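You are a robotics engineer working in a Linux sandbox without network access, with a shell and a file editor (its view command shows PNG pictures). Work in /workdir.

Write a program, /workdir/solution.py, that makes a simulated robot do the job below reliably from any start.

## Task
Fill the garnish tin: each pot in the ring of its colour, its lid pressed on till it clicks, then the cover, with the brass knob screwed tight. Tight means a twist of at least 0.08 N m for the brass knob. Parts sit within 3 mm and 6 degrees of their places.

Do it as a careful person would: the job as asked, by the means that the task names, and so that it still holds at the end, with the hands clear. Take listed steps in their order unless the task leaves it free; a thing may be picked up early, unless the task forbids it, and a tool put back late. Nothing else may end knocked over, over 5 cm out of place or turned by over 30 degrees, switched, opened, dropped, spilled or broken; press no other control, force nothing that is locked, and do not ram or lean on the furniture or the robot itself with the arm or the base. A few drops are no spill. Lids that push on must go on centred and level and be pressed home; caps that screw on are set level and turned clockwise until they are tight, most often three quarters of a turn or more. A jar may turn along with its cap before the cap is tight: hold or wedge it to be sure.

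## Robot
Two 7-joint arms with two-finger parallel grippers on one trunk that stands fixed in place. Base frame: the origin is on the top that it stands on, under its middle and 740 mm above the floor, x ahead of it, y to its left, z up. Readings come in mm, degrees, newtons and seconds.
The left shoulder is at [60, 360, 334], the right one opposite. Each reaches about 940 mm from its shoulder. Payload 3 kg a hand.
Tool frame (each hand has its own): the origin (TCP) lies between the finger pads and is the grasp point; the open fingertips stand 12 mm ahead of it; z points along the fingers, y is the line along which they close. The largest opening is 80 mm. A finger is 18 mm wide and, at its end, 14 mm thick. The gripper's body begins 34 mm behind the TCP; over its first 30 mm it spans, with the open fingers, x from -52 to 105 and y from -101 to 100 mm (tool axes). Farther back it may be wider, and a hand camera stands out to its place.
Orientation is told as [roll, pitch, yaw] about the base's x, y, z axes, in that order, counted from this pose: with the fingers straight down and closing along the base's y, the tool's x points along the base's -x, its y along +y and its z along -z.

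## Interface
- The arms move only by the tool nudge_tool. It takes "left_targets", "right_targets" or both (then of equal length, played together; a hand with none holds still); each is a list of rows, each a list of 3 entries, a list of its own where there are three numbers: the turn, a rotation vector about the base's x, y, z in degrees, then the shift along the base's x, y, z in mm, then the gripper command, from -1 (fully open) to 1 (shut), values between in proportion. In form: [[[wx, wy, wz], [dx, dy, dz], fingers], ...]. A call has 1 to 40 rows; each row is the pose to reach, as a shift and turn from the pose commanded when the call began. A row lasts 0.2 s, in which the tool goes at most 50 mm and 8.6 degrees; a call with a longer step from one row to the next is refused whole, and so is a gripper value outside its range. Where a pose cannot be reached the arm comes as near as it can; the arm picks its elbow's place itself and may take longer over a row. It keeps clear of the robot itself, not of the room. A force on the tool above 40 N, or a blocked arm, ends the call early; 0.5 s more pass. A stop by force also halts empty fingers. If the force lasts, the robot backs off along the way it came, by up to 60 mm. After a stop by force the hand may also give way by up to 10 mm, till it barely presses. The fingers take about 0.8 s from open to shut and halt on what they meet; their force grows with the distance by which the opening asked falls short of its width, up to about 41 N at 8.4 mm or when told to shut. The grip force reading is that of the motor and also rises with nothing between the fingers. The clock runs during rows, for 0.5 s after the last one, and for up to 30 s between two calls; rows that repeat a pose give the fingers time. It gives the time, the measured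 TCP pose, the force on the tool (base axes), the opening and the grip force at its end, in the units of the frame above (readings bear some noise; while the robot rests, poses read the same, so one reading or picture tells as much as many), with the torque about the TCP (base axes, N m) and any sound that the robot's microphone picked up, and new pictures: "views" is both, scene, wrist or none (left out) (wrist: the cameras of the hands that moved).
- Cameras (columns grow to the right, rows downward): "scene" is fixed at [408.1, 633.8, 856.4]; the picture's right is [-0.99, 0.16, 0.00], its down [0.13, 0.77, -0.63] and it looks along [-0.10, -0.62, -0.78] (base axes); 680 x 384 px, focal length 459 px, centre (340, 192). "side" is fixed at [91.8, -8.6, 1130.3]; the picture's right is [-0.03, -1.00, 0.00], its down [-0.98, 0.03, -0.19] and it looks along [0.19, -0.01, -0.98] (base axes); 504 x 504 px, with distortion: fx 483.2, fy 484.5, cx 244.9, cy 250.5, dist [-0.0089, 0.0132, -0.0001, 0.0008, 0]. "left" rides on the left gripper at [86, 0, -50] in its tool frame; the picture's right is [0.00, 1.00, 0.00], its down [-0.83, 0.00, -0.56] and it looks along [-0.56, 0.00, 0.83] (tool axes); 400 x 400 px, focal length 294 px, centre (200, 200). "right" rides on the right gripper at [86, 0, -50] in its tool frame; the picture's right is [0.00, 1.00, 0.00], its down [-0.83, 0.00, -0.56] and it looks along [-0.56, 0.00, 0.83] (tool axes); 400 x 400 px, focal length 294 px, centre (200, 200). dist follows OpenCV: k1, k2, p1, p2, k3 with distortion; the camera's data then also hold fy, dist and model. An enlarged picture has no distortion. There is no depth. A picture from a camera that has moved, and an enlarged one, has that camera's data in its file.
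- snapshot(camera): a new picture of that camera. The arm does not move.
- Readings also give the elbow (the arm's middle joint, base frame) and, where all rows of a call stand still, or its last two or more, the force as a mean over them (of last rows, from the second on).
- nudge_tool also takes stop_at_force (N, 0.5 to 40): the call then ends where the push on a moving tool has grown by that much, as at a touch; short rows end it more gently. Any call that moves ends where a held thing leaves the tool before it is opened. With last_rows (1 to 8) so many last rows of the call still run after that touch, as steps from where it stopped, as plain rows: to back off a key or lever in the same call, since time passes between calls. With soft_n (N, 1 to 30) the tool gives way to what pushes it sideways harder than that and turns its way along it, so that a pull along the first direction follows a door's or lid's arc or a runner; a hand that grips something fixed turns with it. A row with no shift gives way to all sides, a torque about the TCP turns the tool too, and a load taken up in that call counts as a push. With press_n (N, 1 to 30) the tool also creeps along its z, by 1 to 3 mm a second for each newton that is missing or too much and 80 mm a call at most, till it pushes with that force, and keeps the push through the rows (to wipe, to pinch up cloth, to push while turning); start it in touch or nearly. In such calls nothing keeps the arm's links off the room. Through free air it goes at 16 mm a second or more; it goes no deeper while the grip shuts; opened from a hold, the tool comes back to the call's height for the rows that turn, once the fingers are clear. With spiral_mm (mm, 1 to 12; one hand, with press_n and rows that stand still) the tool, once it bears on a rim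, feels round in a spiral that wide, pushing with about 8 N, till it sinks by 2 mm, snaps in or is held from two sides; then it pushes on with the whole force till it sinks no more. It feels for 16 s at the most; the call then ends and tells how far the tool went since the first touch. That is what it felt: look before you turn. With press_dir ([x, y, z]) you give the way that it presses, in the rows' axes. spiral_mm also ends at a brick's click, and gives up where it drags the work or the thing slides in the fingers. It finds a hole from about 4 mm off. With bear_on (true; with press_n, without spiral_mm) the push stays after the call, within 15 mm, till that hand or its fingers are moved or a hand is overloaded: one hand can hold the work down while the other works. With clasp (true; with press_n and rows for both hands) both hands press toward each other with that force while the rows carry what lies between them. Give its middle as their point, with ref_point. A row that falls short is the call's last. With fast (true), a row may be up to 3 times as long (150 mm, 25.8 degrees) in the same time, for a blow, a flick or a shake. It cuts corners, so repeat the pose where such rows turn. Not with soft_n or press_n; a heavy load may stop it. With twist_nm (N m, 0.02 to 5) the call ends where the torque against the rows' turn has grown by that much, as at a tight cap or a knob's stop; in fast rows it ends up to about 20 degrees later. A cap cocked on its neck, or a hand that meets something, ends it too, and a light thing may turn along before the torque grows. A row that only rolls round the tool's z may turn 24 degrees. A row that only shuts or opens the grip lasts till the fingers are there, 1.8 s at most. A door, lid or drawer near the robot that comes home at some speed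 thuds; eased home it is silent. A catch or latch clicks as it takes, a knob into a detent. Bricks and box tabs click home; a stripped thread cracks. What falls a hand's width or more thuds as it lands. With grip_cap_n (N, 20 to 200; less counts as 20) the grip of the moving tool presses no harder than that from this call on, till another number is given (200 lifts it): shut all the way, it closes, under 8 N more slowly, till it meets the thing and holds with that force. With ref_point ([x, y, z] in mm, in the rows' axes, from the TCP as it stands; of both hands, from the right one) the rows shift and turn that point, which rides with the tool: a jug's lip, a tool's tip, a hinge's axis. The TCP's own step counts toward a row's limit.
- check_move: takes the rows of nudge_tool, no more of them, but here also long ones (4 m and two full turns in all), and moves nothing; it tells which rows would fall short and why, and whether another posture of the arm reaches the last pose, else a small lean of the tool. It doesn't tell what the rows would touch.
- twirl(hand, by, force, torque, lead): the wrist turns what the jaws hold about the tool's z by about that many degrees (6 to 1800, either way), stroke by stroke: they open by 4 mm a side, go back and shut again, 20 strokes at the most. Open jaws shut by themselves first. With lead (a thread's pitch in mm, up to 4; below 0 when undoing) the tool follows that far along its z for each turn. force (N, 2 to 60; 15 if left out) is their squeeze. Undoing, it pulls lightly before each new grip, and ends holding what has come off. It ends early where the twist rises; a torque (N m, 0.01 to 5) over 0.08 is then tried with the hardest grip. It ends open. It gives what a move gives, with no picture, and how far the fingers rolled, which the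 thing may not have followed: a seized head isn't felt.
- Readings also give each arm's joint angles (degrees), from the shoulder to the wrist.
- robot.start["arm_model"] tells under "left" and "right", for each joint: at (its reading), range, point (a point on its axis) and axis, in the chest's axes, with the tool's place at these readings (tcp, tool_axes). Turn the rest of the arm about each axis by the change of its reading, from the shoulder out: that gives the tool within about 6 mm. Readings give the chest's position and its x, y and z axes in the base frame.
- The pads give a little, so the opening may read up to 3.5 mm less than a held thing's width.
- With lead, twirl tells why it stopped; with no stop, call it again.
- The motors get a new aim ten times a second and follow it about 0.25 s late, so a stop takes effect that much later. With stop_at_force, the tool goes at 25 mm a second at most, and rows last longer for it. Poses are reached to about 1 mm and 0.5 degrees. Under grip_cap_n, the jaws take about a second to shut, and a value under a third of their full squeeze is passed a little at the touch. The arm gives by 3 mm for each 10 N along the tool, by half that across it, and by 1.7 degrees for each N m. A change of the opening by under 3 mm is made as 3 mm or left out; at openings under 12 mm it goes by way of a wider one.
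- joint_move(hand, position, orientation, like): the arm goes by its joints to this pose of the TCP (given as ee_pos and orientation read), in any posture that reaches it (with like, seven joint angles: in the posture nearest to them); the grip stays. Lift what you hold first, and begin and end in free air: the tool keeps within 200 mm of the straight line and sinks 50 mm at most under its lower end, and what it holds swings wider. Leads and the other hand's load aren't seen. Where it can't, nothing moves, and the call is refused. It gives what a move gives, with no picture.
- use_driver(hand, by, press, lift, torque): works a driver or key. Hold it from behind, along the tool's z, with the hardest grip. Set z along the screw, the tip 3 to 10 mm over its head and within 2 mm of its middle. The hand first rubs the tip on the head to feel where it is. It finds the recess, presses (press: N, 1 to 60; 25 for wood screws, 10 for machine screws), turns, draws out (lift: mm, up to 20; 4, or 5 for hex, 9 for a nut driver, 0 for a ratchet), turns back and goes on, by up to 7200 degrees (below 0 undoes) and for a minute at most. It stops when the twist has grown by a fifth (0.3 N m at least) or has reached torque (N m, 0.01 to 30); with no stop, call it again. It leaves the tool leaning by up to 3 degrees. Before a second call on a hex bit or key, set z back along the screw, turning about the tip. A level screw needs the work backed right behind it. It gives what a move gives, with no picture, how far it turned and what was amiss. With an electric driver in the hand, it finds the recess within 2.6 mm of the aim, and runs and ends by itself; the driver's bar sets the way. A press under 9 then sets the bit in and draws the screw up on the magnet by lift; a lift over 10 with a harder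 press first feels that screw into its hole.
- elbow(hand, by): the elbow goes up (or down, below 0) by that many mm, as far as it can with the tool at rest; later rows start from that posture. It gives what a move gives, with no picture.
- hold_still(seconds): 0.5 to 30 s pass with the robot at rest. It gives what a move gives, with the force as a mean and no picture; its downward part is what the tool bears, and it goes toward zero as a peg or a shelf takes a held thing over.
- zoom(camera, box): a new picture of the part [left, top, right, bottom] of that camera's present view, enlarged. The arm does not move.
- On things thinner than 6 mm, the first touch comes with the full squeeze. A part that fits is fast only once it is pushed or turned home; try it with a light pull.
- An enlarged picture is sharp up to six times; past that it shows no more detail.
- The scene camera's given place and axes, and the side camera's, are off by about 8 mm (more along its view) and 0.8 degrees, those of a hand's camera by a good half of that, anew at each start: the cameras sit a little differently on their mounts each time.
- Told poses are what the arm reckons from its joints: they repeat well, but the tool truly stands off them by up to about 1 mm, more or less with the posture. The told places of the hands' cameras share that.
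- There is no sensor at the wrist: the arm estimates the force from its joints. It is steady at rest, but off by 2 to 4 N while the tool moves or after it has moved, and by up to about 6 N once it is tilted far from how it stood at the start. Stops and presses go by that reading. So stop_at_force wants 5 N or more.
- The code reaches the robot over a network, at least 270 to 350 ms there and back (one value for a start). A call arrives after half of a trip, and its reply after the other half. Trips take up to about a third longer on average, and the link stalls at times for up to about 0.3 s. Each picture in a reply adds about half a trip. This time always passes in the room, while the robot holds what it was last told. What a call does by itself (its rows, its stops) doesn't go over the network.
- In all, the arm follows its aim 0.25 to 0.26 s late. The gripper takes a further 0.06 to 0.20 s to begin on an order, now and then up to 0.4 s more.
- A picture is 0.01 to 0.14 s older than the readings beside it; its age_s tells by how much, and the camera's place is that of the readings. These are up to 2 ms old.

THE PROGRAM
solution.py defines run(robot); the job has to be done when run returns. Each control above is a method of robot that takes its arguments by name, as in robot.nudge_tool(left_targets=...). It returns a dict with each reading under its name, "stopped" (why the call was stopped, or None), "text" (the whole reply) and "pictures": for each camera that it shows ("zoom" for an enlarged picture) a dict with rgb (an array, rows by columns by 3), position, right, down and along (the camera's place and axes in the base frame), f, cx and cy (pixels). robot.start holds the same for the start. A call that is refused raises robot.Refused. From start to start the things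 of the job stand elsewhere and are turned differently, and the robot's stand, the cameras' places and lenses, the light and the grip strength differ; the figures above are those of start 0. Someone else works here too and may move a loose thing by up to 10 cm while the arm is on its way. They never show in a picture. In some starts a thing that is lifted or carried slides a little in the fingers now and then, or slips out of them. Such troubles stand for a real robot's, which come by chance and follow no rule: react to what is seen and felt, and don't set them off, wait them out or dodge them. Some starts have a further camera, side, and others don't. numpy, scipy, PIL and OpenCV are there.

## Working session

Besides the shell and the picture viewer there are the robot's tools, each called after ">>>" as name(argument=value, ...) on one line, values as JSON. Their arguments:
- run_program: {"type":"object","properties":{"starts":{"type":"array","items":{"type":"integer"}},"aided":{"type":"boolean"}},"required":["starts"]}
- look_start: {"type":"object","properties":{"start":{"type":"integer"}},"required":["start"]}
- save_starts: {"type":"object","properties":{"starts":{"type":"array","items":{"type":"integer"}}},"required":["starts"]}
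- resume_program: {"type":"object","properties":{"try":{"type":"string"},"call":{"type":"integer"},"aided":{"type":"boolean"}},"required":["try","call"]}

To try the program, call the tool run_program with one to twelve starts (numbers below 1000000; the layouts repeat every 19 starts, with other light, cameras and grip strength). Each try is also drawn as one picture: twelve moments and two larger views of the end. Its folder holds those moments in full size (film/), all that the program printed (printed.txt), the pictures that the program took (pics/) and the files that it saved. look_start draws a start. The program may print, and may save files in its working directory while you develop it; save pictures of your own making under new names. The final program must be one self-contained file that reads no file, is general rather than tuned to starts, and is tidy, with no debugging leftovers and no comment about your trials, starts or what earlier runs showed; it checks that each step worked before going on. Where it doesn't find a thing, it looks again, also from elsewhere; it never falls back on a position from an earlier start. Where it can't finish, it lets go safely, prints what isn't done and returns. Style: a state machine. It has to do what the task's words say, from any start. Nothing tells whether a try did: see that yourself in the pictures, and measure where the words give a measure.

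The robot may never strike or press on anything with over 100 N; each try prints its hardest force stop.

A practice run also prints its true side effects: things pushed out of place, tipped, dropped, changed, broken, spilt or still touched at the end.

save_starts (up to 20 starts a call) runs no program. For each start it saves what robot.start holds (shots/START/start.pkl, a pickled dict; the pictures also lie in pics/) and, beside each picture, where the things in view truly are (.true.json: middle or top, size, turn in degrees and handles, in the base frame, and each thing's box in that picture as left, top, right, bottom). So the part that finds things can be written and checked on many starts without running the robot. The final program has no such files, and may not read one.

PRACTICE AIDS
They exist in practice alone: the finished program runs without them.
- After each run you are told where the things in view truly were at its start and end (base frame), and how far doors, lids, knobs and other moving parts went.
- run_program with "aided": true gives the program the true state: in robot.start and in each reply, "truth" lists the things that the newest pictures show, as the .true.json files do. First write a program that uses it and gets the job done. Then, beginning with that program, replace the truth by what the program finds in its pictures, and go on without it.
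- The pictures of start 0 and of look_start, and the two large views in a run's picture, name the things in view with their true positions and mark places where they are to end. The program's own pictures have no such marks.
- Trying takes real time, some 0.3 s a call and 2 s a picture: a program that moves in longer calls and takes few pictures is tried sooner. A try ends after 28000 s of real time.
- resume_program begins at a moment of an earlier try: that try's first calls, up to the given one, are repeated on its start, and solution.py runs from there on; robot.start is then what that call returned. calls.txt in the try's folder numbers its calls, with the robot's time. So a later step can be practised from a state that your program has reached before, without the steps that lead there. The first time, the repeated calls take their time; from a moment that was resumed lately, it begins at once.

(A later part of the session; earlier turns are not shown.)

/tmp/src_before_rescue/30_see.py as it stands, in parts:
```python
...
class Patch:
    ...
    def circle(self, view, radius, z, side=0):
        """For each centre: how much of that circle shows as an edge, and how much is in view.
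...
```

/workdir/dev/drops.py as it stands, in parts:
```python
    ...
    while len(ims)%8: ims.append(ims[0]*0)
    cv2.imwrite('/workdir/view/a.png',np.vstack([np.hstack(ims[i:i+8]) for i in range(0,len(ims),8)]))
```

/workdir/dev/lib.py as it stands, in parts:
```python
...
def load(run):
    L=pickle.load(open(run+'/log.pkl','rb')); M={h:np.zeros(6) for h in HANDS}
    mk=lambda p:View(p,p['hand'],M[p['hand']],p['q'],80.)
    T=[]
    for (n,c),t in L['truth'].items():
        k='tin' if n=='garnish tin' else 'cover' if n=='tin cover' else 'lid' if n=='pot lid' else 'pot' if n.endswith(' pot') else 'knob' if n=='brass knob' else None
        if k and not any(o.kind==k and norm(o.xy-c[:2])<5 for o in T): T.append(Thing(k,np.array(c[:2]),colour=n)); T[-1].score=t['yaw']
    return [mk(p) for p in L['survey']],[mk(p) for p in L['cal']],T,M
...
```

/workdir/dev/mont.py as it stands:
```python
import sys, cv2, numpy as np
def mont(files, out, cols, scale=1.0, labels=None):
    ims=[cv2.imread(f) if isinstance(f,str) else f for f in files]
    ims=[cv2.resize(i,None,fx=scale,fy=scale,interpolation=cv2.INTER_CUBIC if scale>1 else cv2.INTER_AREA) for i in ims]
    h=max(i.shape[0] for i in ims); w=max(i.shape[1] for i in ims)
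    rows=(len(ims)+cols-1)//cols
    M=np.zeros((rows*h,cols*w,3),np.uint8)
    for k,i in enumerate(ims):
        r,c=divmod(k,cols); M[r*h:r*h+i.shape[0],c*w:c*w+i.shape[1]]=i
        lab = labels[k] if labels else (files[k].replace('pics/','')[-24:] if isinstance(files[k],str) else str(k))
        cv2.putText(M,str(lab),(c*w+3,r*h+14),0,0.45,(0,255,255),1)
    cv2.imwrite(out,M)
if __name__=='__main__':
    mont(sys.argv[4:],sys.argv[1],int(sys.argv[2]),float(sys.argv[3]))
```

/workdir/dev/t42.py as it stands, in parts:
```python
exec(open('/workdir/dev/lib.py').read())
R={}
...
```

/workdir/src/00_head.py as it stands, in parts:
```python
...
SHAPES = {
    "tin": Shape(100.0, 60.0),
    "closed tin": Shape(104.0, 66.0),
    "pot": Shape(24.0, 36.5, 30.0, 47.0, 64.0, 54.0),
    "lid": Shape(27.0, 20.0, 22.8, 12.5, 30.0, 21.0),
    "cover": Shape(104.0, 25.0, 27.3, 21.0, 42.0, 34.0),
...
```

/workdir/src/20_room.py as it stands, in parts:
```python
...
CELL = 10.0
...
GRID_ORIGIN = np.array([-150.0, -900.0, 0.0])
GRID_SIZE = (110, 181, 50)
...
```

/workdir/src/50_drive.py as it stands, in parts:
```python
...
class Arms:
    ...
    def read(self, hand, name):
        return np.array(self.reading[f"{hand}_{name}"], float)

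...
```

>>> run_program(starts=[3,4,5,6,7,8,9,10,11,12], aided=true)

```text
start 3: the program ran to its end; ended at 2420 s after 1054 calls; force stops 1, the hardest at 40 N; side effects: none; picture: runs/024_start3/film.png
truly, at the start (base frame, mm): garnish tin middle [338.0, 85.0, 30.0], turned -100.0 degrees; candied fruit pot middle [43.0, -146.0, 18.0], turned 105.0 degrees; pistachio pot middle [471.0, -233.0, 18.0], turned 68.0 degrees; coconut pot middle [299.0, -317.0, 18.0], turned 2.0 degrees; raisin pot middle [458.0, -136.0, 18.0], turned -80.0 degrees; cashew pot middle [556.0, -324.0, 18.0], turned -126.0 degrees; almond pot middle [609.0, -221.0, 18.0], turned -5.0 degrees; rose petal pot middle [465.0, -331.0, 18.0], turned -8.0 degrees; tin cover middle [346.0, 367.0, 18.0], turned -90.0 degrees; pot lid middle [189.0, 279.0, 10.0], turned -104.0 degrees; pot lid middle [187.0, 426.0, 10.0], turned -30.0 degrees; pot lid middle [103.0, 102.0, 10.0], turned -6.0 degrees; pot lid middle [348.0, -236.0, 10.0], turned 173.0 degrees; pot lid middle [378.0, -152.0, 10.0], turned 67.0 degrees; pot lid middle [112.0, -62.0, 10.0], turned 92.0 degrees; pot lid middle [214.0, -171.0, 10.0], turned 145.0 degrees
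truly, at the end (base frame, mm): garnish tin middle [339.0, 94.0, 30.0], turned -104.0 degrees; candied fruit pot middle [340.0, 95.0, 22.0], turned 106.0 degrees; pistachio pot middle [323.0, 29.0, 22.0], turned -98.0 degrees; coconut pot middle [387.0, 49.0, 22.0], turned 100.0 degrees; raisin pot middle [403.0, 113.0, 22.0], turned -56.0 degrees; cashew pot middle [355.0, 159.0, 22.0], turned -175.0 degrees; almond pot middle [293.0, 140.0, 22.0], turned -6.0 degrees; rose petal pot middle [276.0, 77.0, 22.0], turned 158.0 degrees; tin cover middle [339.0, 95.0, 68.0], turned -123.0 degrees; pot lid middle [293.0, 140.0, 44.0], turned -108.0 degrees; pot lid middle [387.0, 49.0, 44.0], turned -152.0 degrees; pot lid middle [355.0, 159.0, 44.0], turned 45.0 degrees; pot lid middle [340.0, 95.0, 44.0], turned -155.0 degrees; pot lid middle [403.0, 113.0, 44.0], turned 98.0 degrees; pot lid middle [323.0, 29.0, 44.0], turned -163.0 degrees; pot lid middle [276.0, 77.0, 44.0], turned 161.0 degrees
Trouble: the right hand did not arrive (stopped in row 7 (right hand): the held thing left the tool; the commanded pose is now the measured one).
Trouble: INJECTED DROP.
Trouble: the pot does not stand where it was.
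Trouble: INJECTED DROP.
Trouble: the fingers did not get hold of the pot.
Trouble: INJECTED DROP.
Trouble: INJECTED DROP.
Trouble: there is no room to grip the fallen lid.
The tin is filled, covered and screwed tight.

start 4: the program ran to its end; ended at 1855 s after 780 calls; force stops 0; side effects: none; picture: runs/024_start4/film.png
truly, at the start (base frame, mm): garnish tin middle [413.0, -28.0, 30.0], turned -94.0 degrees; candied fruit pot middle [229.0, 62.0, 18.0], turned -13.0 degrees; pistachio pot middle [387.0, -468.0, 18.0], turned -35.0 degrees; coconut pot middle [451.0, -280.0, 18.0], turned -115.0 degrees; raisin pot middle [622.0, -331.0, 18.0], turned 156.0 degrees; cashew pot middle [438.0, -371.0, 18.0], turned 163.0 degrees; almond pot middle [251.0, -247.0, 18.0], turned 71.0 degrees; rose petal pot middle [394.0, -194.0, 18.0], turned -168.0 degrees; tin cover middle [403.0, 206.0, 18.0], turned -87.0 degrees; pot lid middle [40.0, 185.0, 10.0], turned -66.0 degrees; pot lid middle [211.0, 148.0, 10.0], turned 71.0 degrees; pot lid middle [119.0, 100.0, 10.0], turned 86.0 degrees; pot lid middle [141.0, -8.0, 10.0], turned 156.0 degrees; pot lid middle [200.0, -112.0, 10.0], turned -57.0 degrees; pot lid middle [67.0, -197.0, 10.0], turned -89.0 degrees; pot lid middle [150.0, -254.0, 10.0], turned 49.0 degrees
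truly, at the end (base frame, mm): garnish tin middle [415.0, -26.0, 30.0], turned -94.0 degrees; candied fruit pot middle [416.0, -26.0, 22.0], turned 12.0 degrees; pistachio pot middle [411.0, -92.0, 22.0], turned -139.0 degrees; coconut pot middle [471.0, -63.0, 22.0], turned -163.0 degrees; raisin pot middle [475.0, 3.0, 22.0], turned 77.0 degrees; cashew pot middle [420.0, 39.0, 22.0], turned -141.0 degrees; almond pot middle [361.0, 10.0, 22.0], turned 14.0 degrees; rose petal pot middle [356.0, -55.0, 22.0], turned -83.0 degrees; tin cover middle [416.0, -26.0, 68.0], turned -117.0 degrees; pot lid middle [411.0, -92.0, 44.0], turned -131.0 degrees; pot lid middle [475.0, 3.0, 44.0], turned 53.0 degrees; pot lid middle [361.0, 10.0, 44.0], turned 98.0 degrees; pot lid middle [356.0, -55.0, 44.0], turned -158.0 degrees; pot lid middle [416.0, -26.0, 44.0], turned -31.0 degrees; pot lid middle [420.0, 39.0, 44.0], turned -33.0 degrees; pot lid middle [471.0, -63.0, 44.0], turned 149.0 degrees
Trouble: INJECTED DROP.
Trouble: INJECTED DROP.
Trouble: INJECTED DROP.
Trouble: INJECTED DROP.
The tin is filled, covered and screwed tight.

start 5: the program ran to its end; ended at 2417 s after 1047 calls; force stops 0; side effects: none; picture: runs/024_start5/film.png
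truly, at the start (base frame, mm): garnish tin middle [411.0, -112.0, 30.0], turned -95.0 degrees; candied fruit pot middle [228.0, -117.0, 18.0], turned 161.0 degrees; pistachio pot middle [267.0, -371.0, 18.0], turned -76.0 degrees; coconut pot middle [314.0, -288.0, 18.0], turned -26.0 degrees; raisin pot middle [474.0, -366.0, 18.0], turned -36.0 degrees; cashew pot middle [448.0, -458.0, 18.0], turned 134.0 degrees; almond pot middle [224.0, -455.0, 18.0], turned -66.0 degrees; rose petal pot middle [585.0, -466.0, 18.0], turned -170.0 degrees; tin cover middle [348.0, 167.0, 18.0], turned 97.0 degrees; pot lid middle [116.0, 186.0, 10.0], turned 120.0 degrees; pot lid middle [172.0, 64.0, 10.0], turned -94.0 degrees; pot lid middle [235.0, -37.0, 10.0], turned 83.0 degrees; pot lid middle [101.0, -138.0, 10.0], turned 95.0 degrees; pot lid middle [134.0, -52.0, 10.0], turned -4.0 degrees; pot lid middle [215.0, -288.0, 10.0], turned 73.0 degrees; pot lid middle [338.0, -497.0, 10.0], turned 118.0 degrees
truly, at the end (base frame, mm): garnish tin middle [411.0, -112.0, 30.0], turned -95.0 degrees; candied fruit pot middle [411.0, -111.0, 22.0], turned 170.0 degrees; pistachio pot middle [406.0, -177.0, 22.0], turned -96.0 degrees; coconut pot middle [465.0, -150.0, 22.0], turned 14.0 degrees; raisin pot middle [471.0, -84.0, 22.0], turned -56.0 degrees; cashew pot middle [416.0, -47.0, 22.0], turned 34.0 degrees; almond pot middle [357.0, -75.0, 22.0], turned 86.0 degrees; rose petal pot middle [352.0, -140.0, 22.0], turned -115.0 degrees; tin cover middle [348.0, 167.0, 18.0], turned 97.0 degrees; pot lid middle [471.0, -84.0, 44.0], turned 55.0 degrees; pot lid middle [172.0, 64.0, 10.0], turned -94.0 degrees; pot lid middle [411.0, -111.0, 44.0], turned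 106.0 degrees; pot lid middle [556.0, -525.0, 10.0], turned -179.0 degrees; pot lid middle [134.0, -52.0, 10.0], turned -4.0 degrees; pot lid middle [215.0, -288.0, 10.0], turned 73.0 degrees; pot lid middle [338.0, -497.0, 10.0], turned 118.0 degrees
Trouble: INJECTED DROP.
Trouble: INJECTED DROP.
Trouble: INJECTED DROP.
Not done: 5 lid, 1 cover, 1 knob, tightening the knob.

start 6: the program ran to its end; ended at 2781 s after 1235 calls; force stops 0; side effects: none; picture: runs/024_start6/film.png
truly, at the start (base frame, mm): garnish tin middle [379.0, 61.0, 30.0], turned -91.0 degrees; candied fruit pot middle [266.0, -92.0, 18.0], turned -118.0 degrees; pistachio pot middle [570.0, -163.0, 18.0], turned -139.0 degrees; coconut pot middle [379.0, -109.0, 18.0], turned -15.0 degrees; raisin pot middle [460.0, -93.0, 18.0], turned -80.0 degrees; cashew pot middle [371.0, -200.0, 18.0], turned -79.0 degrees; almond pot middle [459.0, -245.0, 18.0], turned 39.0 degrees; rose petal pot middle [243.0, -332.0, 18.0], turned -155.0 degrees; tin cover middle [416.0, 368.0, 18.0], turned -89.0 degrees; pot lid middle [211.0, 225.0, 10.0], turned -166.0 degrees; pot lid middle [221.0, 318.0, 10.0], turned -100.0 degrees; pot lid middle [142.0, -37.0, 10.0], turned -114.0 degrees; pot lid middle [228.0, 141.0, 10.0], turned -166.0 degrees; pot lid middle [139.0, -125.0, 10.0], turned -89.0 degrees; pot lid middle [115.0, -212.0, 10.0], turned 21.0 degrees; pot lid middle [234.0, -198.0, 10.0], turned -58.0 degrees
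truly, at the end (base frame, mm): garnish tin middle [379.0, 61.0, 30.0], turned -90.0 degrees; candied fruit pot middle [378.0, 60.0, 22.0], turned -163.0 degrees; pistachio pot middle [379.0, -6.0, 22.0], turned 56.0 degrees; coconut pot middle [437.0, 27.0, 22.0], turned -149.0 degrees; raisin pot middle [436.0, 93.0, 22.0], turned -136.0 degrees; cashew pot middle [379.0, 127.0, 22.0], turned -170.0 degrees; almond pot middle [321.0, 94.0, 22.0], turned 84.0 degrees; rose petal pot middle [322.0, 28.0, 22.0], turned 100.0 degrees; tin cover middle [379.0, 60.0, 68.0], turned -148.0 degrees; pot lid middle [378.0, 60.0, 44.0], turned 158.0 degrees; pot lid middle [379.0, -6.0, 44.0], turned 22.0 degrees; pot lid middle [321.0, 94.0, 44.0], turned -84.0 degrees; pot lid middle [436.0, 93.0, 44.0], turned -165.0 degrees; pot lid middle [322.0, 28.0, 44.0], turned -120.0 degrees; pot lid middle [437.0, 27.0, 44.0], turned 21.0 degrees; pot lid middle [379.0, 127.0, 44.0], turned 0.0 degrees
Trouble: INJECTED DROP.
Trouble: INJECTED DROP.
Trouble: the pot does not stand where it was.
Trouble: INJECTED DROP.
Trouble: INJECTED DROP.
Trouble: the right hand did not arrive (stopped in row 12 (right hand): the held thing left the tool; the commanded pose is now the measured one).
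The knob is not to be found; looking again.
Trouble: there is no room to grip the fallen knob.
The knob is not to be found; looking again.
The knob is not to be found; looking again.
The knob is not to be found; looking again.
Not done: 1 knob, tightening the knob.

start 7: the program ran to its end; ended at 1744 s after 784 calls; force stops 0; side effects: none; picture: runs/024_start7/film.png
truly, at the start (base frame, mm): garnish tin middle [382.0, -7.0, 30.0], turned -84.0 degrees; candied fruit pot middle [217.0, -336.0, 18.0], turned 169.0 degrees; pistachio pot middle [475.0, -351.0, 18.0], turned -97.0 degrees; coconut pot middle [335.0, -219.0, 18.0], turned 162.0 degrees; raisin pot middle [474.0, -250.0, 18.0], turned 62.0 degrees; cashew pot middle [567.0, -281.0, 18.0], turned 115.0 degrees; almond pot middle [233.0, -244.0, 18.0], turned -78.0 degrees; rose petal pot middle [289.0, -393.0, 18.0], turned -79.0 degrees; tin cover middle [346.0, 233.0, 18.0], turned 0.0 degrees; pot lid middle [177.0, 295.0, 10.0], turned 94.0 degrees; pot lid middle [189.0, 172.0, 10.0], turned -17.0 degrees; pot lid middle [210.0, 78.0, 10.0], turned 85.0 degrees; pot lid middle [133.0, -88.0, 10.0], turned 60.0 degrees; pot lid middle [1.0, -215.0, 10.0], turned -121.0 degrees; pot lid middle [154.0, -187.0, 10.0], turned -70.0 degrees; pot lid middle [385.0, -409.0, 10.0], turned -152.0 degrees
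truly, at the end (base frame, mm): garnish tin middle [384.0, -5.0, 30.0], turned -85.0 degrees; candied fruit pot middle [384.0, -6.0, 22.0], turned 99.0 degrees; pistachio pot middle [391.0, -71.0, 22.0], turned 58.0 degrees; coconut pot middle [444.0, -34.0, 22.0], turned 142.0 degrees; raisin pot middle [438.0, 33.0, 22.0], turned 116.0 degrees; cashew pot middle [377.0, 60.0, 22.0], turned -179.0 degrees; almond pot middle [323.0, 22.0, 22.0], turned -116.0 degrees; rose petal pot middle [331.0, -43.0, 22.0], turned -148.0 degrees; tin cover middle [384.0, -5.0, 68.0], turned -23.0 degrees; pot lid middle [391.0, -71.0, 44.0], turned 132.0 degrees; pot lid middle [384.0, -6.0, 44.0], turned -42.0 degrees; pot lid middle [331.0, -43.0, 44.0], turned 94.0 degrees; pot lid middle [323.0, 22.0, 44.0], turned 82.0 degrees; pot lid middle [444.0, -34.0, 44.0], turned 142.0 degrees; pot lid middle [377.0, 60.0, 44.0], turned -16.0 degrees; pot lid middle [438.0, 33.0, 44.0], turned -84.0 degrees
Trouble: INJECTED DROP.
Trouble: INJECTED DROP.
Trouble: INJECTED DROP.
Trouble: INJECTED DROP.
The tin is filled, covered and screwed tight.

start 8: the program ran to its end; ended at 3442 s after 1500 calls; force stops 1, the hardest at 40 N; side effects: pressed on window with the arm or base; picture: runs/024_start8/film.png
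truly, at the start (base frame, mm): garnish tin middle [388.0, 63.0, 30.0], turned -169.0 degrees; candied fruit pot middle [410.0, -284.0, 18.0], turned 8.0 degrees; pistachio pot middle [270.0, -362.0, 18.0], turned 157.0 degrees; coconut pot middle [484.0, -130.0, 18.0], turned 129.0 degrees; raisin pot middle [584.0, -223.0, 18.0], turned -24.0 degrees; cashew pot middle [434.0, -392.0, 18.0], turned 102.0 degrees; almond pot middle [531.0, -321.0, 18.0], turned 158.0 degrees; rose petal pot middle [223.0, -232.0, 18.0], turned -81.0 degrees; tin cover middle [420.0, 329.0, 18.0], turned -92.0 degrees; pot lid middle [254.0, 397.0, 10.0], turned 159.0 degrees; pot lid middle [214.0, 10.0, 10.0], turned 129.0 degrees; pot lid middle [167.0, 190.0, 10.0], turned -92.0 degrees; pot lid middle [122.0, -75.0, 10.0], turned 73.0 degrees; pot lid middle [253.0, 297.0, 10.0], turned -33.0 degrees; pot lid middle [233.0, -112.0, 10.0], turned -12.0 degrees; pot lid middle [77.0, -194.0, 10.0], turned -135.0 degrees
truly, at the end (base frame, mm): garnish tin middle [389.0, 60.0, 30.0], turned -169.0 degrees; candied fruit pot middle [389.0, 60.0, 22.0], turned -26.0 degrees; pistachio pot middle [325.0, 46.0, 22.0], turned 146.0 degrees; coconut pot middle [368.0, -2.0, 22.0], turned -26.0 degrees; raisin pot middle [434.0, 10.0, 22.0], turned 167.0 degrees; cashew pot middle [455.0, 72.0, 22.0], turned 128.0 degrees; almond pot middle [412.0, 122.0, 22.0], turned -58.0 degrees; rose petal pot middle [345.0, 110.0, 22.0], turned 166.0 degrees; tin cover middle [389.0, 59.0, 68.0], turned -111.0 degrees; pot lid middle [434.0, 10.0, 44.0], turned 174.0 degrees; pot lid middle [325.0, 46.0, 44.0], turned 132.0 degrees; pot lid middle [412.0, 122.0, 44.0], turned -110.0 degrees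; pot lid middle [368.0, -2.0, 44.0], turned 83.0 degrees; pot lid middle [389.0, 60.0, 44.0], turned -53.0 degrees; pot lid middle [455.0, 72.0, 44.0], turned 29.0 degrees; pot lid middle [345.0, 110.0, 44.0], turned -90.0 degrees
Trouble: INJECTED DROP.
Trouble: the right hand did not arrive (stopped in row 13 (right hand): the arm was blocked (hand on something outside); the commanded pose is now the measured one).
Trouble: the right hand did not arrive (stopped in row 13 (right hand): the arm was blocked (hand on something outside); the commanded pose is now the measured one).
Trouble: the right hand did not arrive (stopped in row 13 (right hand): the arm was blocked (hand on something outside); the commanded pose is now the measured one).
Trouble: the right hand did not arrive (stopped in row 13 (right hand): the arm was blocked (hand on something outside); the commanded pose is now the measured one).
Trouble: the right hand did not arrive (stopped in row 13 (right hand): the arm was blocked (hand on something outside); the commanded pose is now the measured one).
Trouble: the right hand did not arrive (stopped in row 13 (right hand): the arm was blocked (hand on something outside); the commanded pose is now the measured one).
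Trouble: the right hand did not arrive (stopped in row 13 (right hand): the arm was blocked; the commanded pose is now the measured one).
Trouble: INJECTED DROP.
Trouble: INJECTED DROP.
Trouble: the fingers did not get hold of the lid.
Trouble: there is no room to grip the fallen lid.
Trouble: INJECTED DROP.
Trouble: the fingers did not get hold of the knob.
Trouble: there is no room to grip the fallen knob.
Trouble: there is no room to grip the fallen knob.
Trouble: the fingers did not get hold of the knob.
Trouble: there is no room to grip the fallen knob.
Trouble: the fingers did not get hold of the knob.
Not done: 1 knob, tightening the knob.

start 9: the program ran to its end; ended at 1670 s after 742 calls; force stops 0; side effects: none; picture: runs/024_start9/film.png
truly, at the start (base frame, mm): garnish tin middle [392.0, -25.0, 30.0], turned -105.0 degrees; candied fruit pot middle [209.0, -337.0, 18.0], turned -49.0 degrees; pistachio pot middle [449.0, -368.0, 18.0], turned 21.0 degrees; coconut pot middle [647.0, -273.0, 18.0], turned -65.0 degrees; raisin pot middle [334.0, -347.0, 18.0], turned 125.0 degrees; cashew pot middle [486.0, -237.0, 18.0], turned -122.0 degrees; almond pot middle [401.0, -470.0, 18.0], turned 81.0 degrees; rose petal pot middle [340.0, -238.0, 18.0], turned -95.0 degrees; tin cover middle [389.0, 268.0, 18.0], turned -84.0 degrees; pot lid middle [85.0, 196.0, 10.0], turned 145.0 degrees; pot lid middle [207.0, 240.0, 10.0], turned -41.0 degrees; pot lid middle [210.0, 91.0, 10.0], turned 125.0 degrees; pot lid middle [110.0, 47.0, 10.0], turned -95.0 degrees; pot lid middle [229.0, -243.0, 10.0], turned 68.0 degrees; pot lid middle [156.0, -66.0, 10.0], turned 142.0 degrees; pot lid middle [95.0, -169.0, 10.0],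 turned -177.0 degrees
truly, at the end (base frame, mm): garnish tin middle [398.0, -28.0, 30.0], turned -102.0 degrees; candied fruit pot middle [398.0, -29.0, 22.0], turned 19.0 degrees; pistachio pot middle [385.0, -92.0, 22.0], turned 130.0 degrees; coconut pot middle [447.0, -73.0, 22.0], turned -151.0 degrees; raisin pot middle [462.0, -7.0, 22.0], turned -173.0 degrees; cashew pot middle [413.0, 36.0, 22.0], turned -87.0 degrees; almond pot middle [350.0, 17.0, 22.0], turned 83.0 degrees; rose petal pot middle [336.0, -48.0, 22.0], turned 96.0 degrees; tin cover middle [399.0, -27.0, 68.0], turned -132.0 degrees; pot lid middle [385.0, -92.0, 44.0], turned 104.0 degrees; pot lid middle [462.0, -7.0, 44.0], turned -141.0 degrees; pot lid middle [350.0, 17.0, 44.0], turned 113.0 degrees; pot lid middle [447.0, -73.0, 44.0], turned -148.0 degrees; pot lid middle [398.0, -29.0, 44.0], turned 85.0 degrees; pot lid middle [336.0, -48.0, 44.0], turned -169.0 degrees; pot lid middle [413.0, 36.0, 44.0], turned -130.0 degrees
Trouble: the left hand did not arrive (stopped in row 8 (left hand): the held thing left the tool; the commanded pose is now the measured one).
Trouble: INJECTED DROP.
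Trouble: INJECTED DROP.
Trouble: INJECTED DROP.
Trouble: INJECTED DROP.
The tin is filled, covered and screwed tight.

start 10: the program ran to its end; ended at 2449 s after 1059 calls; force stops 0; side effects: none; picture: runs/024_start10/film.png
truly, at the start (base frame, mm): garnish tin middle [408.0, -33.0, 30.0], turned -94.0 degrees; candied fruit pot middle [536.0, -395.0, 18.0], turned 142.0 degrees; pistachio pot middle [226.0, -351.0, 18.0], turned 50.0 degrees; coconut pot middle [467.0, -213.0, 18.0], turned -101.0 degrees; raisin pot middle [278.0, -196.0, 18.0], turned -9.0 degrees; cashew pot middle [468.0, -296.0, 18.0], turned 147.0 degrees; almond pot middle [360.0, -310.0, 18.0], turned -107.0 degrees; rose petal pot middle [115.0, -231.0, 18.0], turned -166.0 degrees; tin cover middle [405.0, 264.0, 18.0], turned -177.0 degrees; pot lid middle [173.0, 63.0, 10.0], turned 71.0 degrees; pot lid middle [245.0, 162.0, 10.0], turned 80.0 degrees; pot lid middle [86.0, 170.0, 10.0], turned -138.0 degrees; pot lid middle [101.0, -145.0, 10.0], turned 137.0 degrees; pot lid middle [162.0, -27.0, 10.0], turned 178.0 degrees; pot lid middle [219.0, -108.0, 10.0], turned 78.0 degrees; pot lid middle [193.0, -202.0, 10.0], turned 87.0 degrees
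truly, at the end (base frame, mm): garnish tin middle [409.0, -34.0, 30.0], turned -94.0 degrees; candied fruit pot middle [409.0, -35.0, 22.0], turned 77.0 degrees; pistachio pot middle [403.0, -101.0, 22.0], turned -28.0 degrees; coconut pot middle [464.0, -72.0, 22.0], turned 90.0 degrees; raisin pot middle [469.0, -6.0, 22.0], turned 15.0 degrees; cashew pot middle [414.0, 32.0, 22.0], turned 129.0 degrees; almond pot middle [355.0, 3.0, 22.0], turned -52.0 degrees; rose petal pot middle [350.0, -63.0, 22.0], turned -116.0 degrees; tin cover middle [410.0, -33.0, 68.0], turned 144.0 degrees; pot lid middle [414.0, 32.0, 44.0], turned -88.0 degrees; pot lid middle [469.0, -6.0, 44.0], turned 70.0 degrees; pot lid middle [350.0, -63.0, 44.0], turned 161.0 degrees; pot lid middle [403.0, -101.0, 44.0], turned 159.0 degrees; pot lid middle [464.0, -72.0, 44.0], turned -81.0 degrees; pot lid middle [355.0, 3.0, 44.0], turned 71.0 degrees; pot lid middle [409.0, -35.0, 44.0], turned 128.0 degrees
Trouble: INJECTED DROP.
Trouble: the right hand did not arrive (stopped in row 6 (right hand): the held thing left the tool; the commanded pose is now the measured one).
Trouble: the left hand did not arrive (stopped in row 9 (left hand): the held thing left the tool; the commanded pose is now the measured one).
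Trouble: INJECTED DROP.
Trouble: INJECTED DROP.
Trouble: the part slipped out of the fingers.
The tin is filled, covered and screwed tight.

start 11: the program ran to its end; ended at 1907 s after 820 calls; force stops 3, the hardest at 179 N; side effects: none; picture: runs/024_start11/film.png
truly, at the start (base frame, mm): garnish tin middle [411.0, -39.0, 30.0], turned -83.0 degrees; candied fruit pot middle [648.0, -287.0, 18.0], turned 165.0 degrees; pistachio pot middle [392.0, -332.0, 18.0], turned -77.0 degrees; coconut pot middle [395.0, -234.0, 18.0], turned 17.0 degrees; raisin pot middle [511.0, -293.0, 18.0], turned -54.0 degrees; cashew pot middle [372.0, -445.0, 18.0], turned 75.0 degrees; almond pot middle [485.0, -198.0, 18.0], turned -75.0 degrees; rose petal pot middle [303.0, -213.0, 18.0], turned -165.0 degrees; tin cover middle [363.0, 258.0, 18.0], turned -84.0 degrees; pot lid middle [183.0, 249.0, 10.0], turned 44.0 degrees; pot lid middle [126.0, 148.0, 10.0], turned 39.0 degrees; pot lid middle [220.0, 75.0, 10.0], turned 87.0 degrees; pot lid middle [230.0, -103.0, 10.0], turned 92.0 degrees; pot lid middle [104.0, -81.0, 10.0], turned -61.0 degrees; pot lid middle [186.0, -229.0, 10.0], turned 64.0 degrees; pot lid middle [263.0, -371.0, 10.0], turned 125.0 degrees
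truly, at the end (base frame, mm): garnish tin middle [409.0, -39.0, 30.0], turned -84.0 degrees; candied fruit pot middle [410.0, -38.0, 22.0], turned 68.0 degrees; pistachio pot middle [407.0, -279.0, 18.0], turned -147.0 degrees; coconut pot middle [431.0, -162.0, 18.0], turned -53.0 degrees; raisin pot middle [511.0, -293.0, 18.0], turned -54.0 degrees; cashew pot middle [416.0, -264.0, 54.0], turned 142.0 degrees; almond pot middle [349.0, -11.0, 22.0], turned -84.0 degrees; rose petal pot middle [356.0, -78.0, 22.0], turned 126.0 degrees; tin cover middle [363.0, 258.0, 18.0], turned -84.0 degrees; pot lid middle [183.0, 249.0, 10.0], turned 44.0 degrees; pot lid middle [126.0, 148.0, 10.0], turned 39.0 degrees; pot lid middle [220.0, 75.0, 10.0], turned 87.0 degrees; pot lid middle [230.0, -103.0, 10.0], turned 92.0 degrees; pot lid middle [104.0, -81.0, 10.0], turned -61.0 degrees; pot lid middle [186.0, -229.0, 10.0], turned 64.0 degrees; pot lid middle [263.0, -371.0, 10.0], turned 125.0 degrees
Trouble: the right arm was stopped on its way (stopped (right hand): the force on the tool passed its limit at 179 N (the readings are from after the stop); the commanded pose is now the measured one).
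Trouble: INJECTED DROP.
Trouble: INJECTED DROP.
Trouble: the fingers did not get hold of the pot.
Trouble: the fingers did not get hold of the pot.
Trouble: the fingers did not get hold of the pot.
Trouble: the fingers did not get hold of the pot.
Trouble: the fingers did not get hold of the pot.
Trouble: the right hand did not arrive (stopped in row 3 (right hand): the force on the tool passed its limit at 92 N (the readings are from after the stop); the commanded pose is now the measured one).
Trouble: the pot does not stand where it was.
Trouble: the fingers did not get hold of the pot.
Trouble: the pot does not stand where it was.
Trouble: the pot does not stand where it was.
Trouble: the pot does not stand where it was.
Trouble: the fingers did not get hold of the pot.
Trouble: the fingers did not get hold of the pot.
Trouble: the pot does not stand where it was.
Trouble: the pot does not stand where it was.
Trouble: the pot does not stand where it was.
Trouble: the pot does not stand where it was.
Trouble: the fingers did not get hold of the pot.
Trouble: the pot does not stand where it was.
Trouble: the pot does not stand where it was.
Trouble: the pot does not stand where it was.
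Trouble: the fingers did not get hold of the pot.
Not done: 3 pot, 7 lid, 1 cover, 1 knob, tightening the knob.

start 12: the program ran to its end; ended at 2271 s after 990 calls; force stops 0; side effects: none; picture: runs/024_start12/film.png
truly, at the start (base frame, mm): garnish tin middle [338.0, 87.0, 30.0], turned -83.0 degrees; candied fruit pot middle [307.0, -88.0, 18.0], turned -178.0 degrees; pistachio pot middle [378.0, -66.0, 18.0], turned 92.0 degrees; coconut pot middle [161.0, 74.0, 18.0], turned -71.0 degrees; raisin pot middle [502.0, -180.0, 18.0], turned 45.0 degrees; cashew pot middle [268.0, -374.0, 18.0], turned 0.0 degrees; almond pot middle [304.0, -274.0, 18.0], turned -163.0 degrees; rose petal pot middle [261.0, -176.0, 18.0], turned 87.0 degrees; tin cover middle [416.0, 372.0, 18.0], turned -88.0 degrees; pot lid middle [234.0, 330.0, 10.0], turned -13.0 degrees; pot lid middle [190.0, 247.0, 10.0], turned -92.0 degrees; pot lid middle [192.0, 473.0, 10.0], turned -59.0 degrees; pot lid middle [120.0, -1.0, 10.0], turned 3.0 degrees; pot lid middle [101.0, 217.0, 10.0], turned 158.0 degrees; pot lid middle [235.0, -78.0, 10.0], turned 2.0 degrees; pot lid middle [84.0, -193.0, 10.0], turned -61.0 degrees
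truly, at the end (base frame, mm): garnish tin middle [339.0, 88.0, 30.0], turned -83.0 degrees; candied fruit pot middle [339.0, 88.0, 22.0], turned -76.0 degrees; pistachio pot middle [347.0, 23.0, 22.0], turned -127.0 degrees; coconut pot middle [400.0, 62.0, 22.0], turned -97.0 degrees; raisin pot middle [391.0, 129.0, 22.0], turned -68.0 degrees; cashew pot middle [331.0, 153.0, 22.0], turned -90.0 degrees; almond pot middle [278.0, 114.0, 22.0], turned -5.0 degrees; rose petal pot middle [287.0, 49.0, 22.0], turned -26.0 degrees; tin cover middle [416.0, 372.0, 18.0], turned -88.0 degrees; pot lid middle [331.0, 153.0, 44.0], turned 113.0 degrees; pot lid middle [278.0, 114.0, 44.0], turned -40.0 degrees; pot lid middle [408.0, 108.0, 48.0], turned -37.0 degrees; pot lid middle [287.0, 49.0, 44.0], turned -19.0 degrees; pot lid middle [347.0, 23.0, 44.0], turned 102.0 degrees; pot lid middle [339.0, 88.0, 44.0], turned 20.0 degrees; pot lid middle [391.0, 129.0, 44.0], turned -54.0 degrees
Trouble: INJECTED DROP.
Trouble: the left hand did not arrive (stopped in row 5 (left hand): the held thing left the tool; the commanded pose is now the measured one).
Trouble: INJECTED DROP.
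Trouble: the left hand did not arrive (stopped in row 7 (left hand): the held thing left the tool; the commanded pose is now the measured one).
Trouble: INJECTED DROP.
Trouble: the left hand did not arrive (stopped in row 7 (left hand): the held thing left the tool; the commanded pose is now the measured one).
Trouble: INJECTED DROP.
Trouble: the fingers did not get hold of the lid.
Trouble: the fingers did not get hold of the lid.
Trouble: the fingers did not get hold of the lid.
Trouble: there is no room to grip the fallen lid.
No lid is within reach; looking again.
No lid is within reach; looking again.
No lid is within reach; looking again.
No lid is within reach; looking again.
Not done: 1 lid, 1 cover, 1 knob, tightening the knob.
```

```bash
cd /workdir; grep -n -m1 -B32 -A8 "TROUBLE" runs/024_start11/log.txt | cut -c1-230
```

```text
48-    45 joint l  t90 [ 359.9  -56.6  324.9 -192.9    5.7] F [ 1. -1.  0.] Mz -0.06 op 80.1 q [  39   -9   15  132    2   50 -140]  
49-    46 joint l  t93 [ 428.2  -34.6  150.6 -170.     0.1] F [ 1. -0. -1.] Mz 0.04 op 80.1 q [  44   14    3  129   -1   36 -122]  
50-    47 view 18 
51-    48 joint l  t96 [408.5  21.4 229.8 -90.   -0.1] F [ 1. -0. -2.] Mz -0.13 op 80.1 q [ 52  -2  -8 138  -1  44 -45]  
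52-    49 view 19 
53-    50 joint l  t99 [398.6 -21.3 150.3 -60.2   0.2] F [ 0. -0. -1.] Mz -0.16 op 80.1 q [ 49  11   0 135   0  34 -12]  
54-    51 view 20 
55-    52 joint l  t102 [389.9 -45.7 149.6  20.    0. ] F [ 1.  1. -0.] Mz -0.14 op 80.1 q [ 47  12   4 133  -2  35  72]  
56-    53 view 21 
57-      calibrate [409.09 -38.43] -> [411.01 -39.59  36.91] 0.78
58-    54 joint l  t107 [512.2 397.1 443.9  17.4 -21.2] F [ 4. -1.  2.] Mz -0.02 op 80.1 q [-14 -32   8 140   7  50   8]  
59-    55 joint l  t110 [166.3 757.6 360.4  30.1  -0.1] F [2. 0. 1.] Mz -0.14 op 80.1 q [-72 -25  -2 140  -1  65 -44]  
60-    56 nudge r  t112 [ 167.1 -758.1  361.   -30.2   -0.1] F [-0. -2.  0.] Mz 0.05 op 80.1 q [-72 -25  -2 140  -1  65 -44]  
61-    57 joint r  t115 [ 358.6 -686.4  338.2    6.9    7.2] F [-0. -2. -0.] Mz 0.18 op 80.1 q [-56 -19  11 138  -7  61 -49]  
62-    58 joint r  t119 [399.8 -56.7 336.  125.1  -8.5] F [ 0. -3. -1.] Mz -0.05 op 80.1 q [  24  -23   15  145   19   45 -100]  
63-    59 joint r  t121 [430.9 -43.6 149.7 170.1   0. ] F [ 0. -0. -0.] Mz 0.03 op 80.1 q [  36    8    4  140   -1   33 -129]  
64-    60 view 22 
65-    61 joint r  t124 [410.6 -99.6 229.8  89.8   0. ] F [-0. -2. -1.] Mz 0.1 op 80.1 q [ 33 -10   4 147   1  43 -54]  
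66-    62 view 23 
67-    63 joint r  t126 [401.7 -57.3 149.8  59.9   0.1] F [ 1. -2. -1.] Mz 0.13 op 80.1 q [ 33   4   8 146  -1  31 -17]  
68-    64 view 24 
69-    65 joint r  t130 [392.3 -33.1 150.1 -20.1  -0.1] F [ 1. -2.  0.] Mz 0.1 op 80.1 q [ 38   5   6 144  -1  31  65]  
70-    66 view 25 
71-      calibrate [411.01 -39.59] -> [410.6  -38.61  36.86] 0.83
72-TAKE_STOCK [80s]
73-['red', 'purple', 'yellow', 'blue', 'pink', 'green', 'white'] tin[411. -39.] cover[365. 258.] yellowpot[ 372. -444.] bluepot[ 485. -197.] greenpot[ 393. -332.] purplepot[ 510. -292.] whitepot[ 395. -234.] pinkpot[ 304. -212.] r
74-CHOOSE [167s]
75-  plan red pot right grip [ 648. -286.   32.   75.  -12.] hover [ 648. -286.] to [ 640. -350.   32.   45.  -12.] aside ring 0
76-APPROACH [187s]
77-    67 nudge r  t162 [392.4 -33.2 150.1 -20.   -0.1] F [ 1. -2.  0.] Mz 0.1 op 64.0 q [ 38   5   6 144  -1  31  65]  
78-    68 joint r  t166 [ 484.8 -315.   521.4   54.4    8.1] F [-2. -1. -0.] Mz 0.14 op 64.0 q [-12 -29  20 120  -8  80 -47]  
79-    69 joint r  t169 [ 643.9 -296.3  214.8   72.5   -6.4] F [-0. -1.  0.] Mz 0.01 op 64.0 q [-19  14  24 122  -2  40 -66]  ['stops so far: 1, the hardest at 179 N', 'stopped (right hand): the force on the tool passed its limit 
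80:TROUBLE the right arm was stopped on its way (stopped (right hand): the force on the tool passed its limit at 179 N (the readings are from after the stop); the commanded pose is now the measured one)
81-RECOVER [201s]
82-SURVEY [201s]
83-    70 nudge r  t171 [ 643.9 -296.4  214.9   72.5   -6.3] F [ 0. -1.  0.] Mz -0.02 op 80.1 q [-19  14  24 122  -2  40 -66]  ['stops so far: 1, the hardest at 179 N']
84-    71 joint r  t173 [ 550.4 -415.4  320.5   94.1    8.7] F [-0. -1.  0.] Mz 0.11 op 80.1 q [-35 -14  30 136   0  48 -99]  ['stops so far: 1, the hardest at 179 N']
85-    72 joint r  t175 [ 100.  -714.4  369.8   75.1   10.1] F [ 0.  0. -2.] Mz 0.13 op 80.1 q [ -80  -42   -2  154   -6   59 -154]  ['stops so far: 1, the hardest at 179 N']
86-    73 view 26 
87-    74 joint r  t179 [ 347.  -573.3  370.1  150.1   10. ] F [-0. -3. -0.] Mz 0.23 op 80.1 q [ -14  -45  -21  153  -17   61 -173]  ['stops so far: 1, the hardest at 179 N']
88-    75 view 27 
```

```bash
cd /workdir; grep -n -m1 -B24 -A12 "TROUBLE the right hand did not arrive" runs/024_start8/log.txt | cut -c1-230
```

```text
225-      grain 0.0
226-      seeker pot 4 views at [ 530. -339.] 140.0 -> foot [ 530.  -343.9   24.3] axis [-0.74  0.68  0.02] lean 89 fit 0.46 4s
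227-    155 nudge r  t338 [ 530.  -324.5  200.1  -90.     0. ] F [-2. -2. -0.] Mz -0.03 op 79.9 q [-16  -1  20 142   1  39  94]  
228-    156 joint r  t345 [ 549.4 -362.   139.7  137.2   -0.1] F [-2. -0.  1.] Mz -0.07 op 79.9 q [  -3    9    3  140   -1   31 -137]  
229-    157 view 46 
230-    158 joint r  t351 [ 483.4 -301.3  139.4  -42.5    0.1] F [-1. -3.  1.] Mz 0.03 op 79.9 q [  4   1   4 151   0  28  50]  
231-    159 view 47 
232-      grain 1.19
233-      grain 0.26
234-      seeker pot 6 views at [ 517. -332.] 15.0 -> foot [ 502.5 -318.7   24.4] axis [ 0.73 -0.68 -0.03] lean 91 fit 0.50 4s
235-CHOOSE [342s]
236-  plan blue pot right grip [ 516. -331.   27.  137.  -24.] hover [ 516. -331.] to [ 590. -360.   26.   45.   46.] aside ring 2
237-APPROACH [347s]
238-    160 nudge r  t360 [ 483.4 -301.2  139.4  -42.4    0.1] F [-1. -3.  1.] Mz 0.03 op 57.0 q [  4   1   4 151   0  28  50]  
239-    161 joint r  t366 [ 515.9 -331.6  109.7  137.1  -23.9] F [-3. -1.  1.] Mz -0.09 op 57.0 q [  -5   16    4  132   19   51 -152]  
240-    162 check every row is in reach
241-GRASP [353s]
242-    163 nudge r  t367 [ 516.7 -331.8   75.   137.5  -24.2] F [-2. -3.  1.] Mz -0.1 op 57.0 q [  -6   21    5  132   19   47 -154]  
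243-    164 nudge r  t368 [ 516.6 -331.5   74.   137.   -23.8] F [-2. -2.  2.] Mz -0.01 op 57.0 q [  -6   21    5  132   19   47 -154]  
244-    165 nudge r {'stop_at_force': 8} t371 [ 516.3 -331.4   26.6  137.   -24.2] F [-2. -1.  2.] Mz -0.12 op 57.0 q [  -6   28    6  130   20   42 -156]  
245-    166 nudge r {'grip_cap_n': 200} t373 [ 516.3 -331.4   26.7  137.   -24.2] F [-2. -1.  2.] Mz -0.13 op 46.6 q [  -6   28    6  130   20   42 -156]  
246-CARRY [356s]
247-    167 nudge r  t377 [ 418.8 -337.   110.5  104.2    1.5] F [-3.  0. -1.] Mz -0.06 op 46.6 q [ -2  -3   5 164  -4  19 -97] in hand [-0.  -0.2  3.5] tilt 64 
248-    168 nudge r  t381 [ 569.1 -358.7  112.2   47.    44.2] F [-4. -1. -0.] Mz -0.03 op 46.6 q [  9  32   0 108 -26  79 -24] in hand [-0.3 -0.1  2.8] tilt 22 ['the right wrist leant on something, up to 96 N', 'hardest press of 
249:TROUBLE the right hand did not arrive (stopped in row 13 (right hand): the arm was blocked (hand on something outside); the commanded pose is now the measured one)
250-RECOVER [363s]
251-    169 nudge r  t383 [ 569.1 -358.7  112.2   47.1   44.2] F [-4. -1. -1.] Mz -0.03 op 46.6 q [  9  32   0 108 -26  79 -24] in hand [-0.3 -0.1  2.8] tilt 22 ['hardest press of base, trunk or arm so far: 95 N', 'stops so far: 1
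252-    170 nudge r  t386 [ 419.5 -338.2  109.9  103.6    1.4] F [-3. -2. -1.] Mz -0.05 op 46.6 q [ -1  -2   4 164  -4  18 -97] in hand [-0.4  0.4  3.9] tilt 64 ['hardest press of base, trunk or arm so far: 95 N', 'stops so far: 1
253-    171 nudge r  t390 [ 516.2 -331.3   74.3  137.3  -24.2] F [-1. -1. -2.] Mz -0.01 op 46.6 q [  -5   21    4  132   20   47 -154] in hand [-0.3 -0.1  3.7] tilt 90 ['hardest press of base, trunk or arm so far: 95 N', 'stops so
254-    172 nudge r {'stop_at_force': 8} t392 [ 516.3 -331.    35.   137.2  -23.9] F [-1.  0.  1.] Mz 0.05 op 46.6 q [  -6   27    5  131   20   42 -156] in hand [-0.3  0.2  3.4] tilt 90 ['hardest press of base, trunk or arm so fa
255-    173 nudge r {'stop_at_force': 6} t395 [ 516.6 -331.8   27.   137.2  -23.9] F [-2. -0.  0.] Mz -0.04 op 46.6 q [  -6   28    5  130   20   42 -156] in hand [-1.  -0.2  3.7] tilt 90 ['hardest press of base, trunk or arm so f
256-    174 nudge r  t396 [ 516.5 -331.7   27.   137.2  -23.9] F [-3.  0. -0.] Mz -0.05 op 56.6 q [  -6   28    5  130   20   42 -156] in hand [-0.8 -0.2  3.7] tilt 90 ['hardest press of base, trunk or arm so far: 95 N', 'stops so
257-    175 nudge r  t398 [ 516.3 -331.4  110.   137.1  -24.1] F [-2. -2.  0.] Mz -0.09 op 56.6 q [  -6   16    5  132   18   52 -152]  ['hardest press of base, trunk or arm so far: 95 N', 'stops so far: 1']
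258-SEARCH [375s]
259-    176 nudge r  t400 [ 515.9 -331.3  149.9  137.1  -24.1] F [-1.  0. -2.] Mz 0.0 op 56.6 q [  -6   11    5  132   18   57 -151]  ['hardest press of base, trunk or arm so far: 95 N', 'stops so far: 1']
260-    177 nudge r  t401 [ 515.9 -331.3  149.8  137.1  -24.1] F [-1.  0. -2.] Mz -0.01 op 79.5 q [  -6   11    5  132   18   57 -151]  ['hardest press of base, trunk or arm so far: 95 N', 'stops so far: 1']
261-    178 joint r  t403 [ 531.8 -332.2  199.8  180.4    0.2] F [-2. -2. -1.] Mz 0.0 op 79.5 q [  -4   -1    8  142    0   39 -177]  ['hardest press of base, trunk or arm so far: 95 N', 'stops so far: 1']
```

```bash
cd /workdir; export OMP_NUM_THREADS=1; ls runs/024_start11 runs/024_start11/film | head -40; cat > dev/t45.py <<'E'
exec(open('/workdir/dev/lib.py').read())
ims=[]
for run in sys.argv[1:]:
    f=sorted(glob.glob(f'/workdir/runs/{run}/world*'),key=lambda s:int(re.findall(r'world(\d+)',s)[0]))[0]
    tin,F,rings,H,b=pickle.load(open(f,'rb'))
    im=cv2.applyColorMap((H/310*255).astype(np.uint8),cv2.COLORMAP_JET); im[H==0]=(90,90,90); im[b&(H==0)]=(200,200,200)
    im=cv2.resize(im[::-1,::-1],None,fx=4,fy=4,interpolation=0); P=lambda xy:(int((GRID_SIZE[1]-.5-(xy[1]-GRID_ORIGIN[1])/CELL)*4),int((GRID_SIZE[0]-.5-(xy[0]-GRID_ORIGIN[0])/CELL)*4))
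    for k,xy,c in F+[('tin',tin[:2],'')]: cv2.circle(im,P(xy),int(SHAPES[k].radius*.4),(0,0,0))
    for x in range(0,901,100): cv2.putText(im,str(x),(0,P((x,0))[1]),0,.35,(255,255,255)); cv2.line(im,P((x,-900)),P((x,-860)),(255,255,255))
    for y in range(-800,801,200): cv2.putText(im,str(y),(P((0,y))[0],435),0,.35,(255,255,255))
    cv2.putText(im,run,(300,410),0,.5,(255,255,255)); ims.append(im)
while len(ims)%2: ims.append(ims[0]*0)
cv2.imwrite('/workdir/view/a.png',np.vstack([np.hstack(ims[i:i+2]) for i in range(0,len(ims),2)]))
E
python3 dev/t45.py 024_start11 024_start8 024_start9 020_start49; sed -n 79p runs/024_start11/log.txt | cut -c150-900; grep -n "leant\|window" runs/024_start11/*.txt | cut -c1-300 | head -3;  sed -n 248p runs/024_start8/log.txt | cut -c150-900
```

```text
runs/024_start11:
calls.txt
film
film.png
log.txt
pics
printed.txt
solution.py
views.pkl
world109.pkl
world473.pkl
world66.pkl

runs/024_start11/film:
00_0s.png
01_43s.png
02_96s.png
03_171s.png
04_282s.png
05_405s.png
06_661s.png
07_917s.png
08_1154s.png
09_1347s.png
10_1660s.png
11_1907s.png
dest at 179 N', 'stopped (right hand): the force on the tool passed its limit at 179 N (the readings are from after the stop)']
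tilt 22 ['the right wrist leant on something, up to 96 N', 'hardest press of base, trunk or arm so far: 95 N', 'stops so far: 1', 'stopped in row 13 (right hand): the arm was blocked (hand on something outside)']
```

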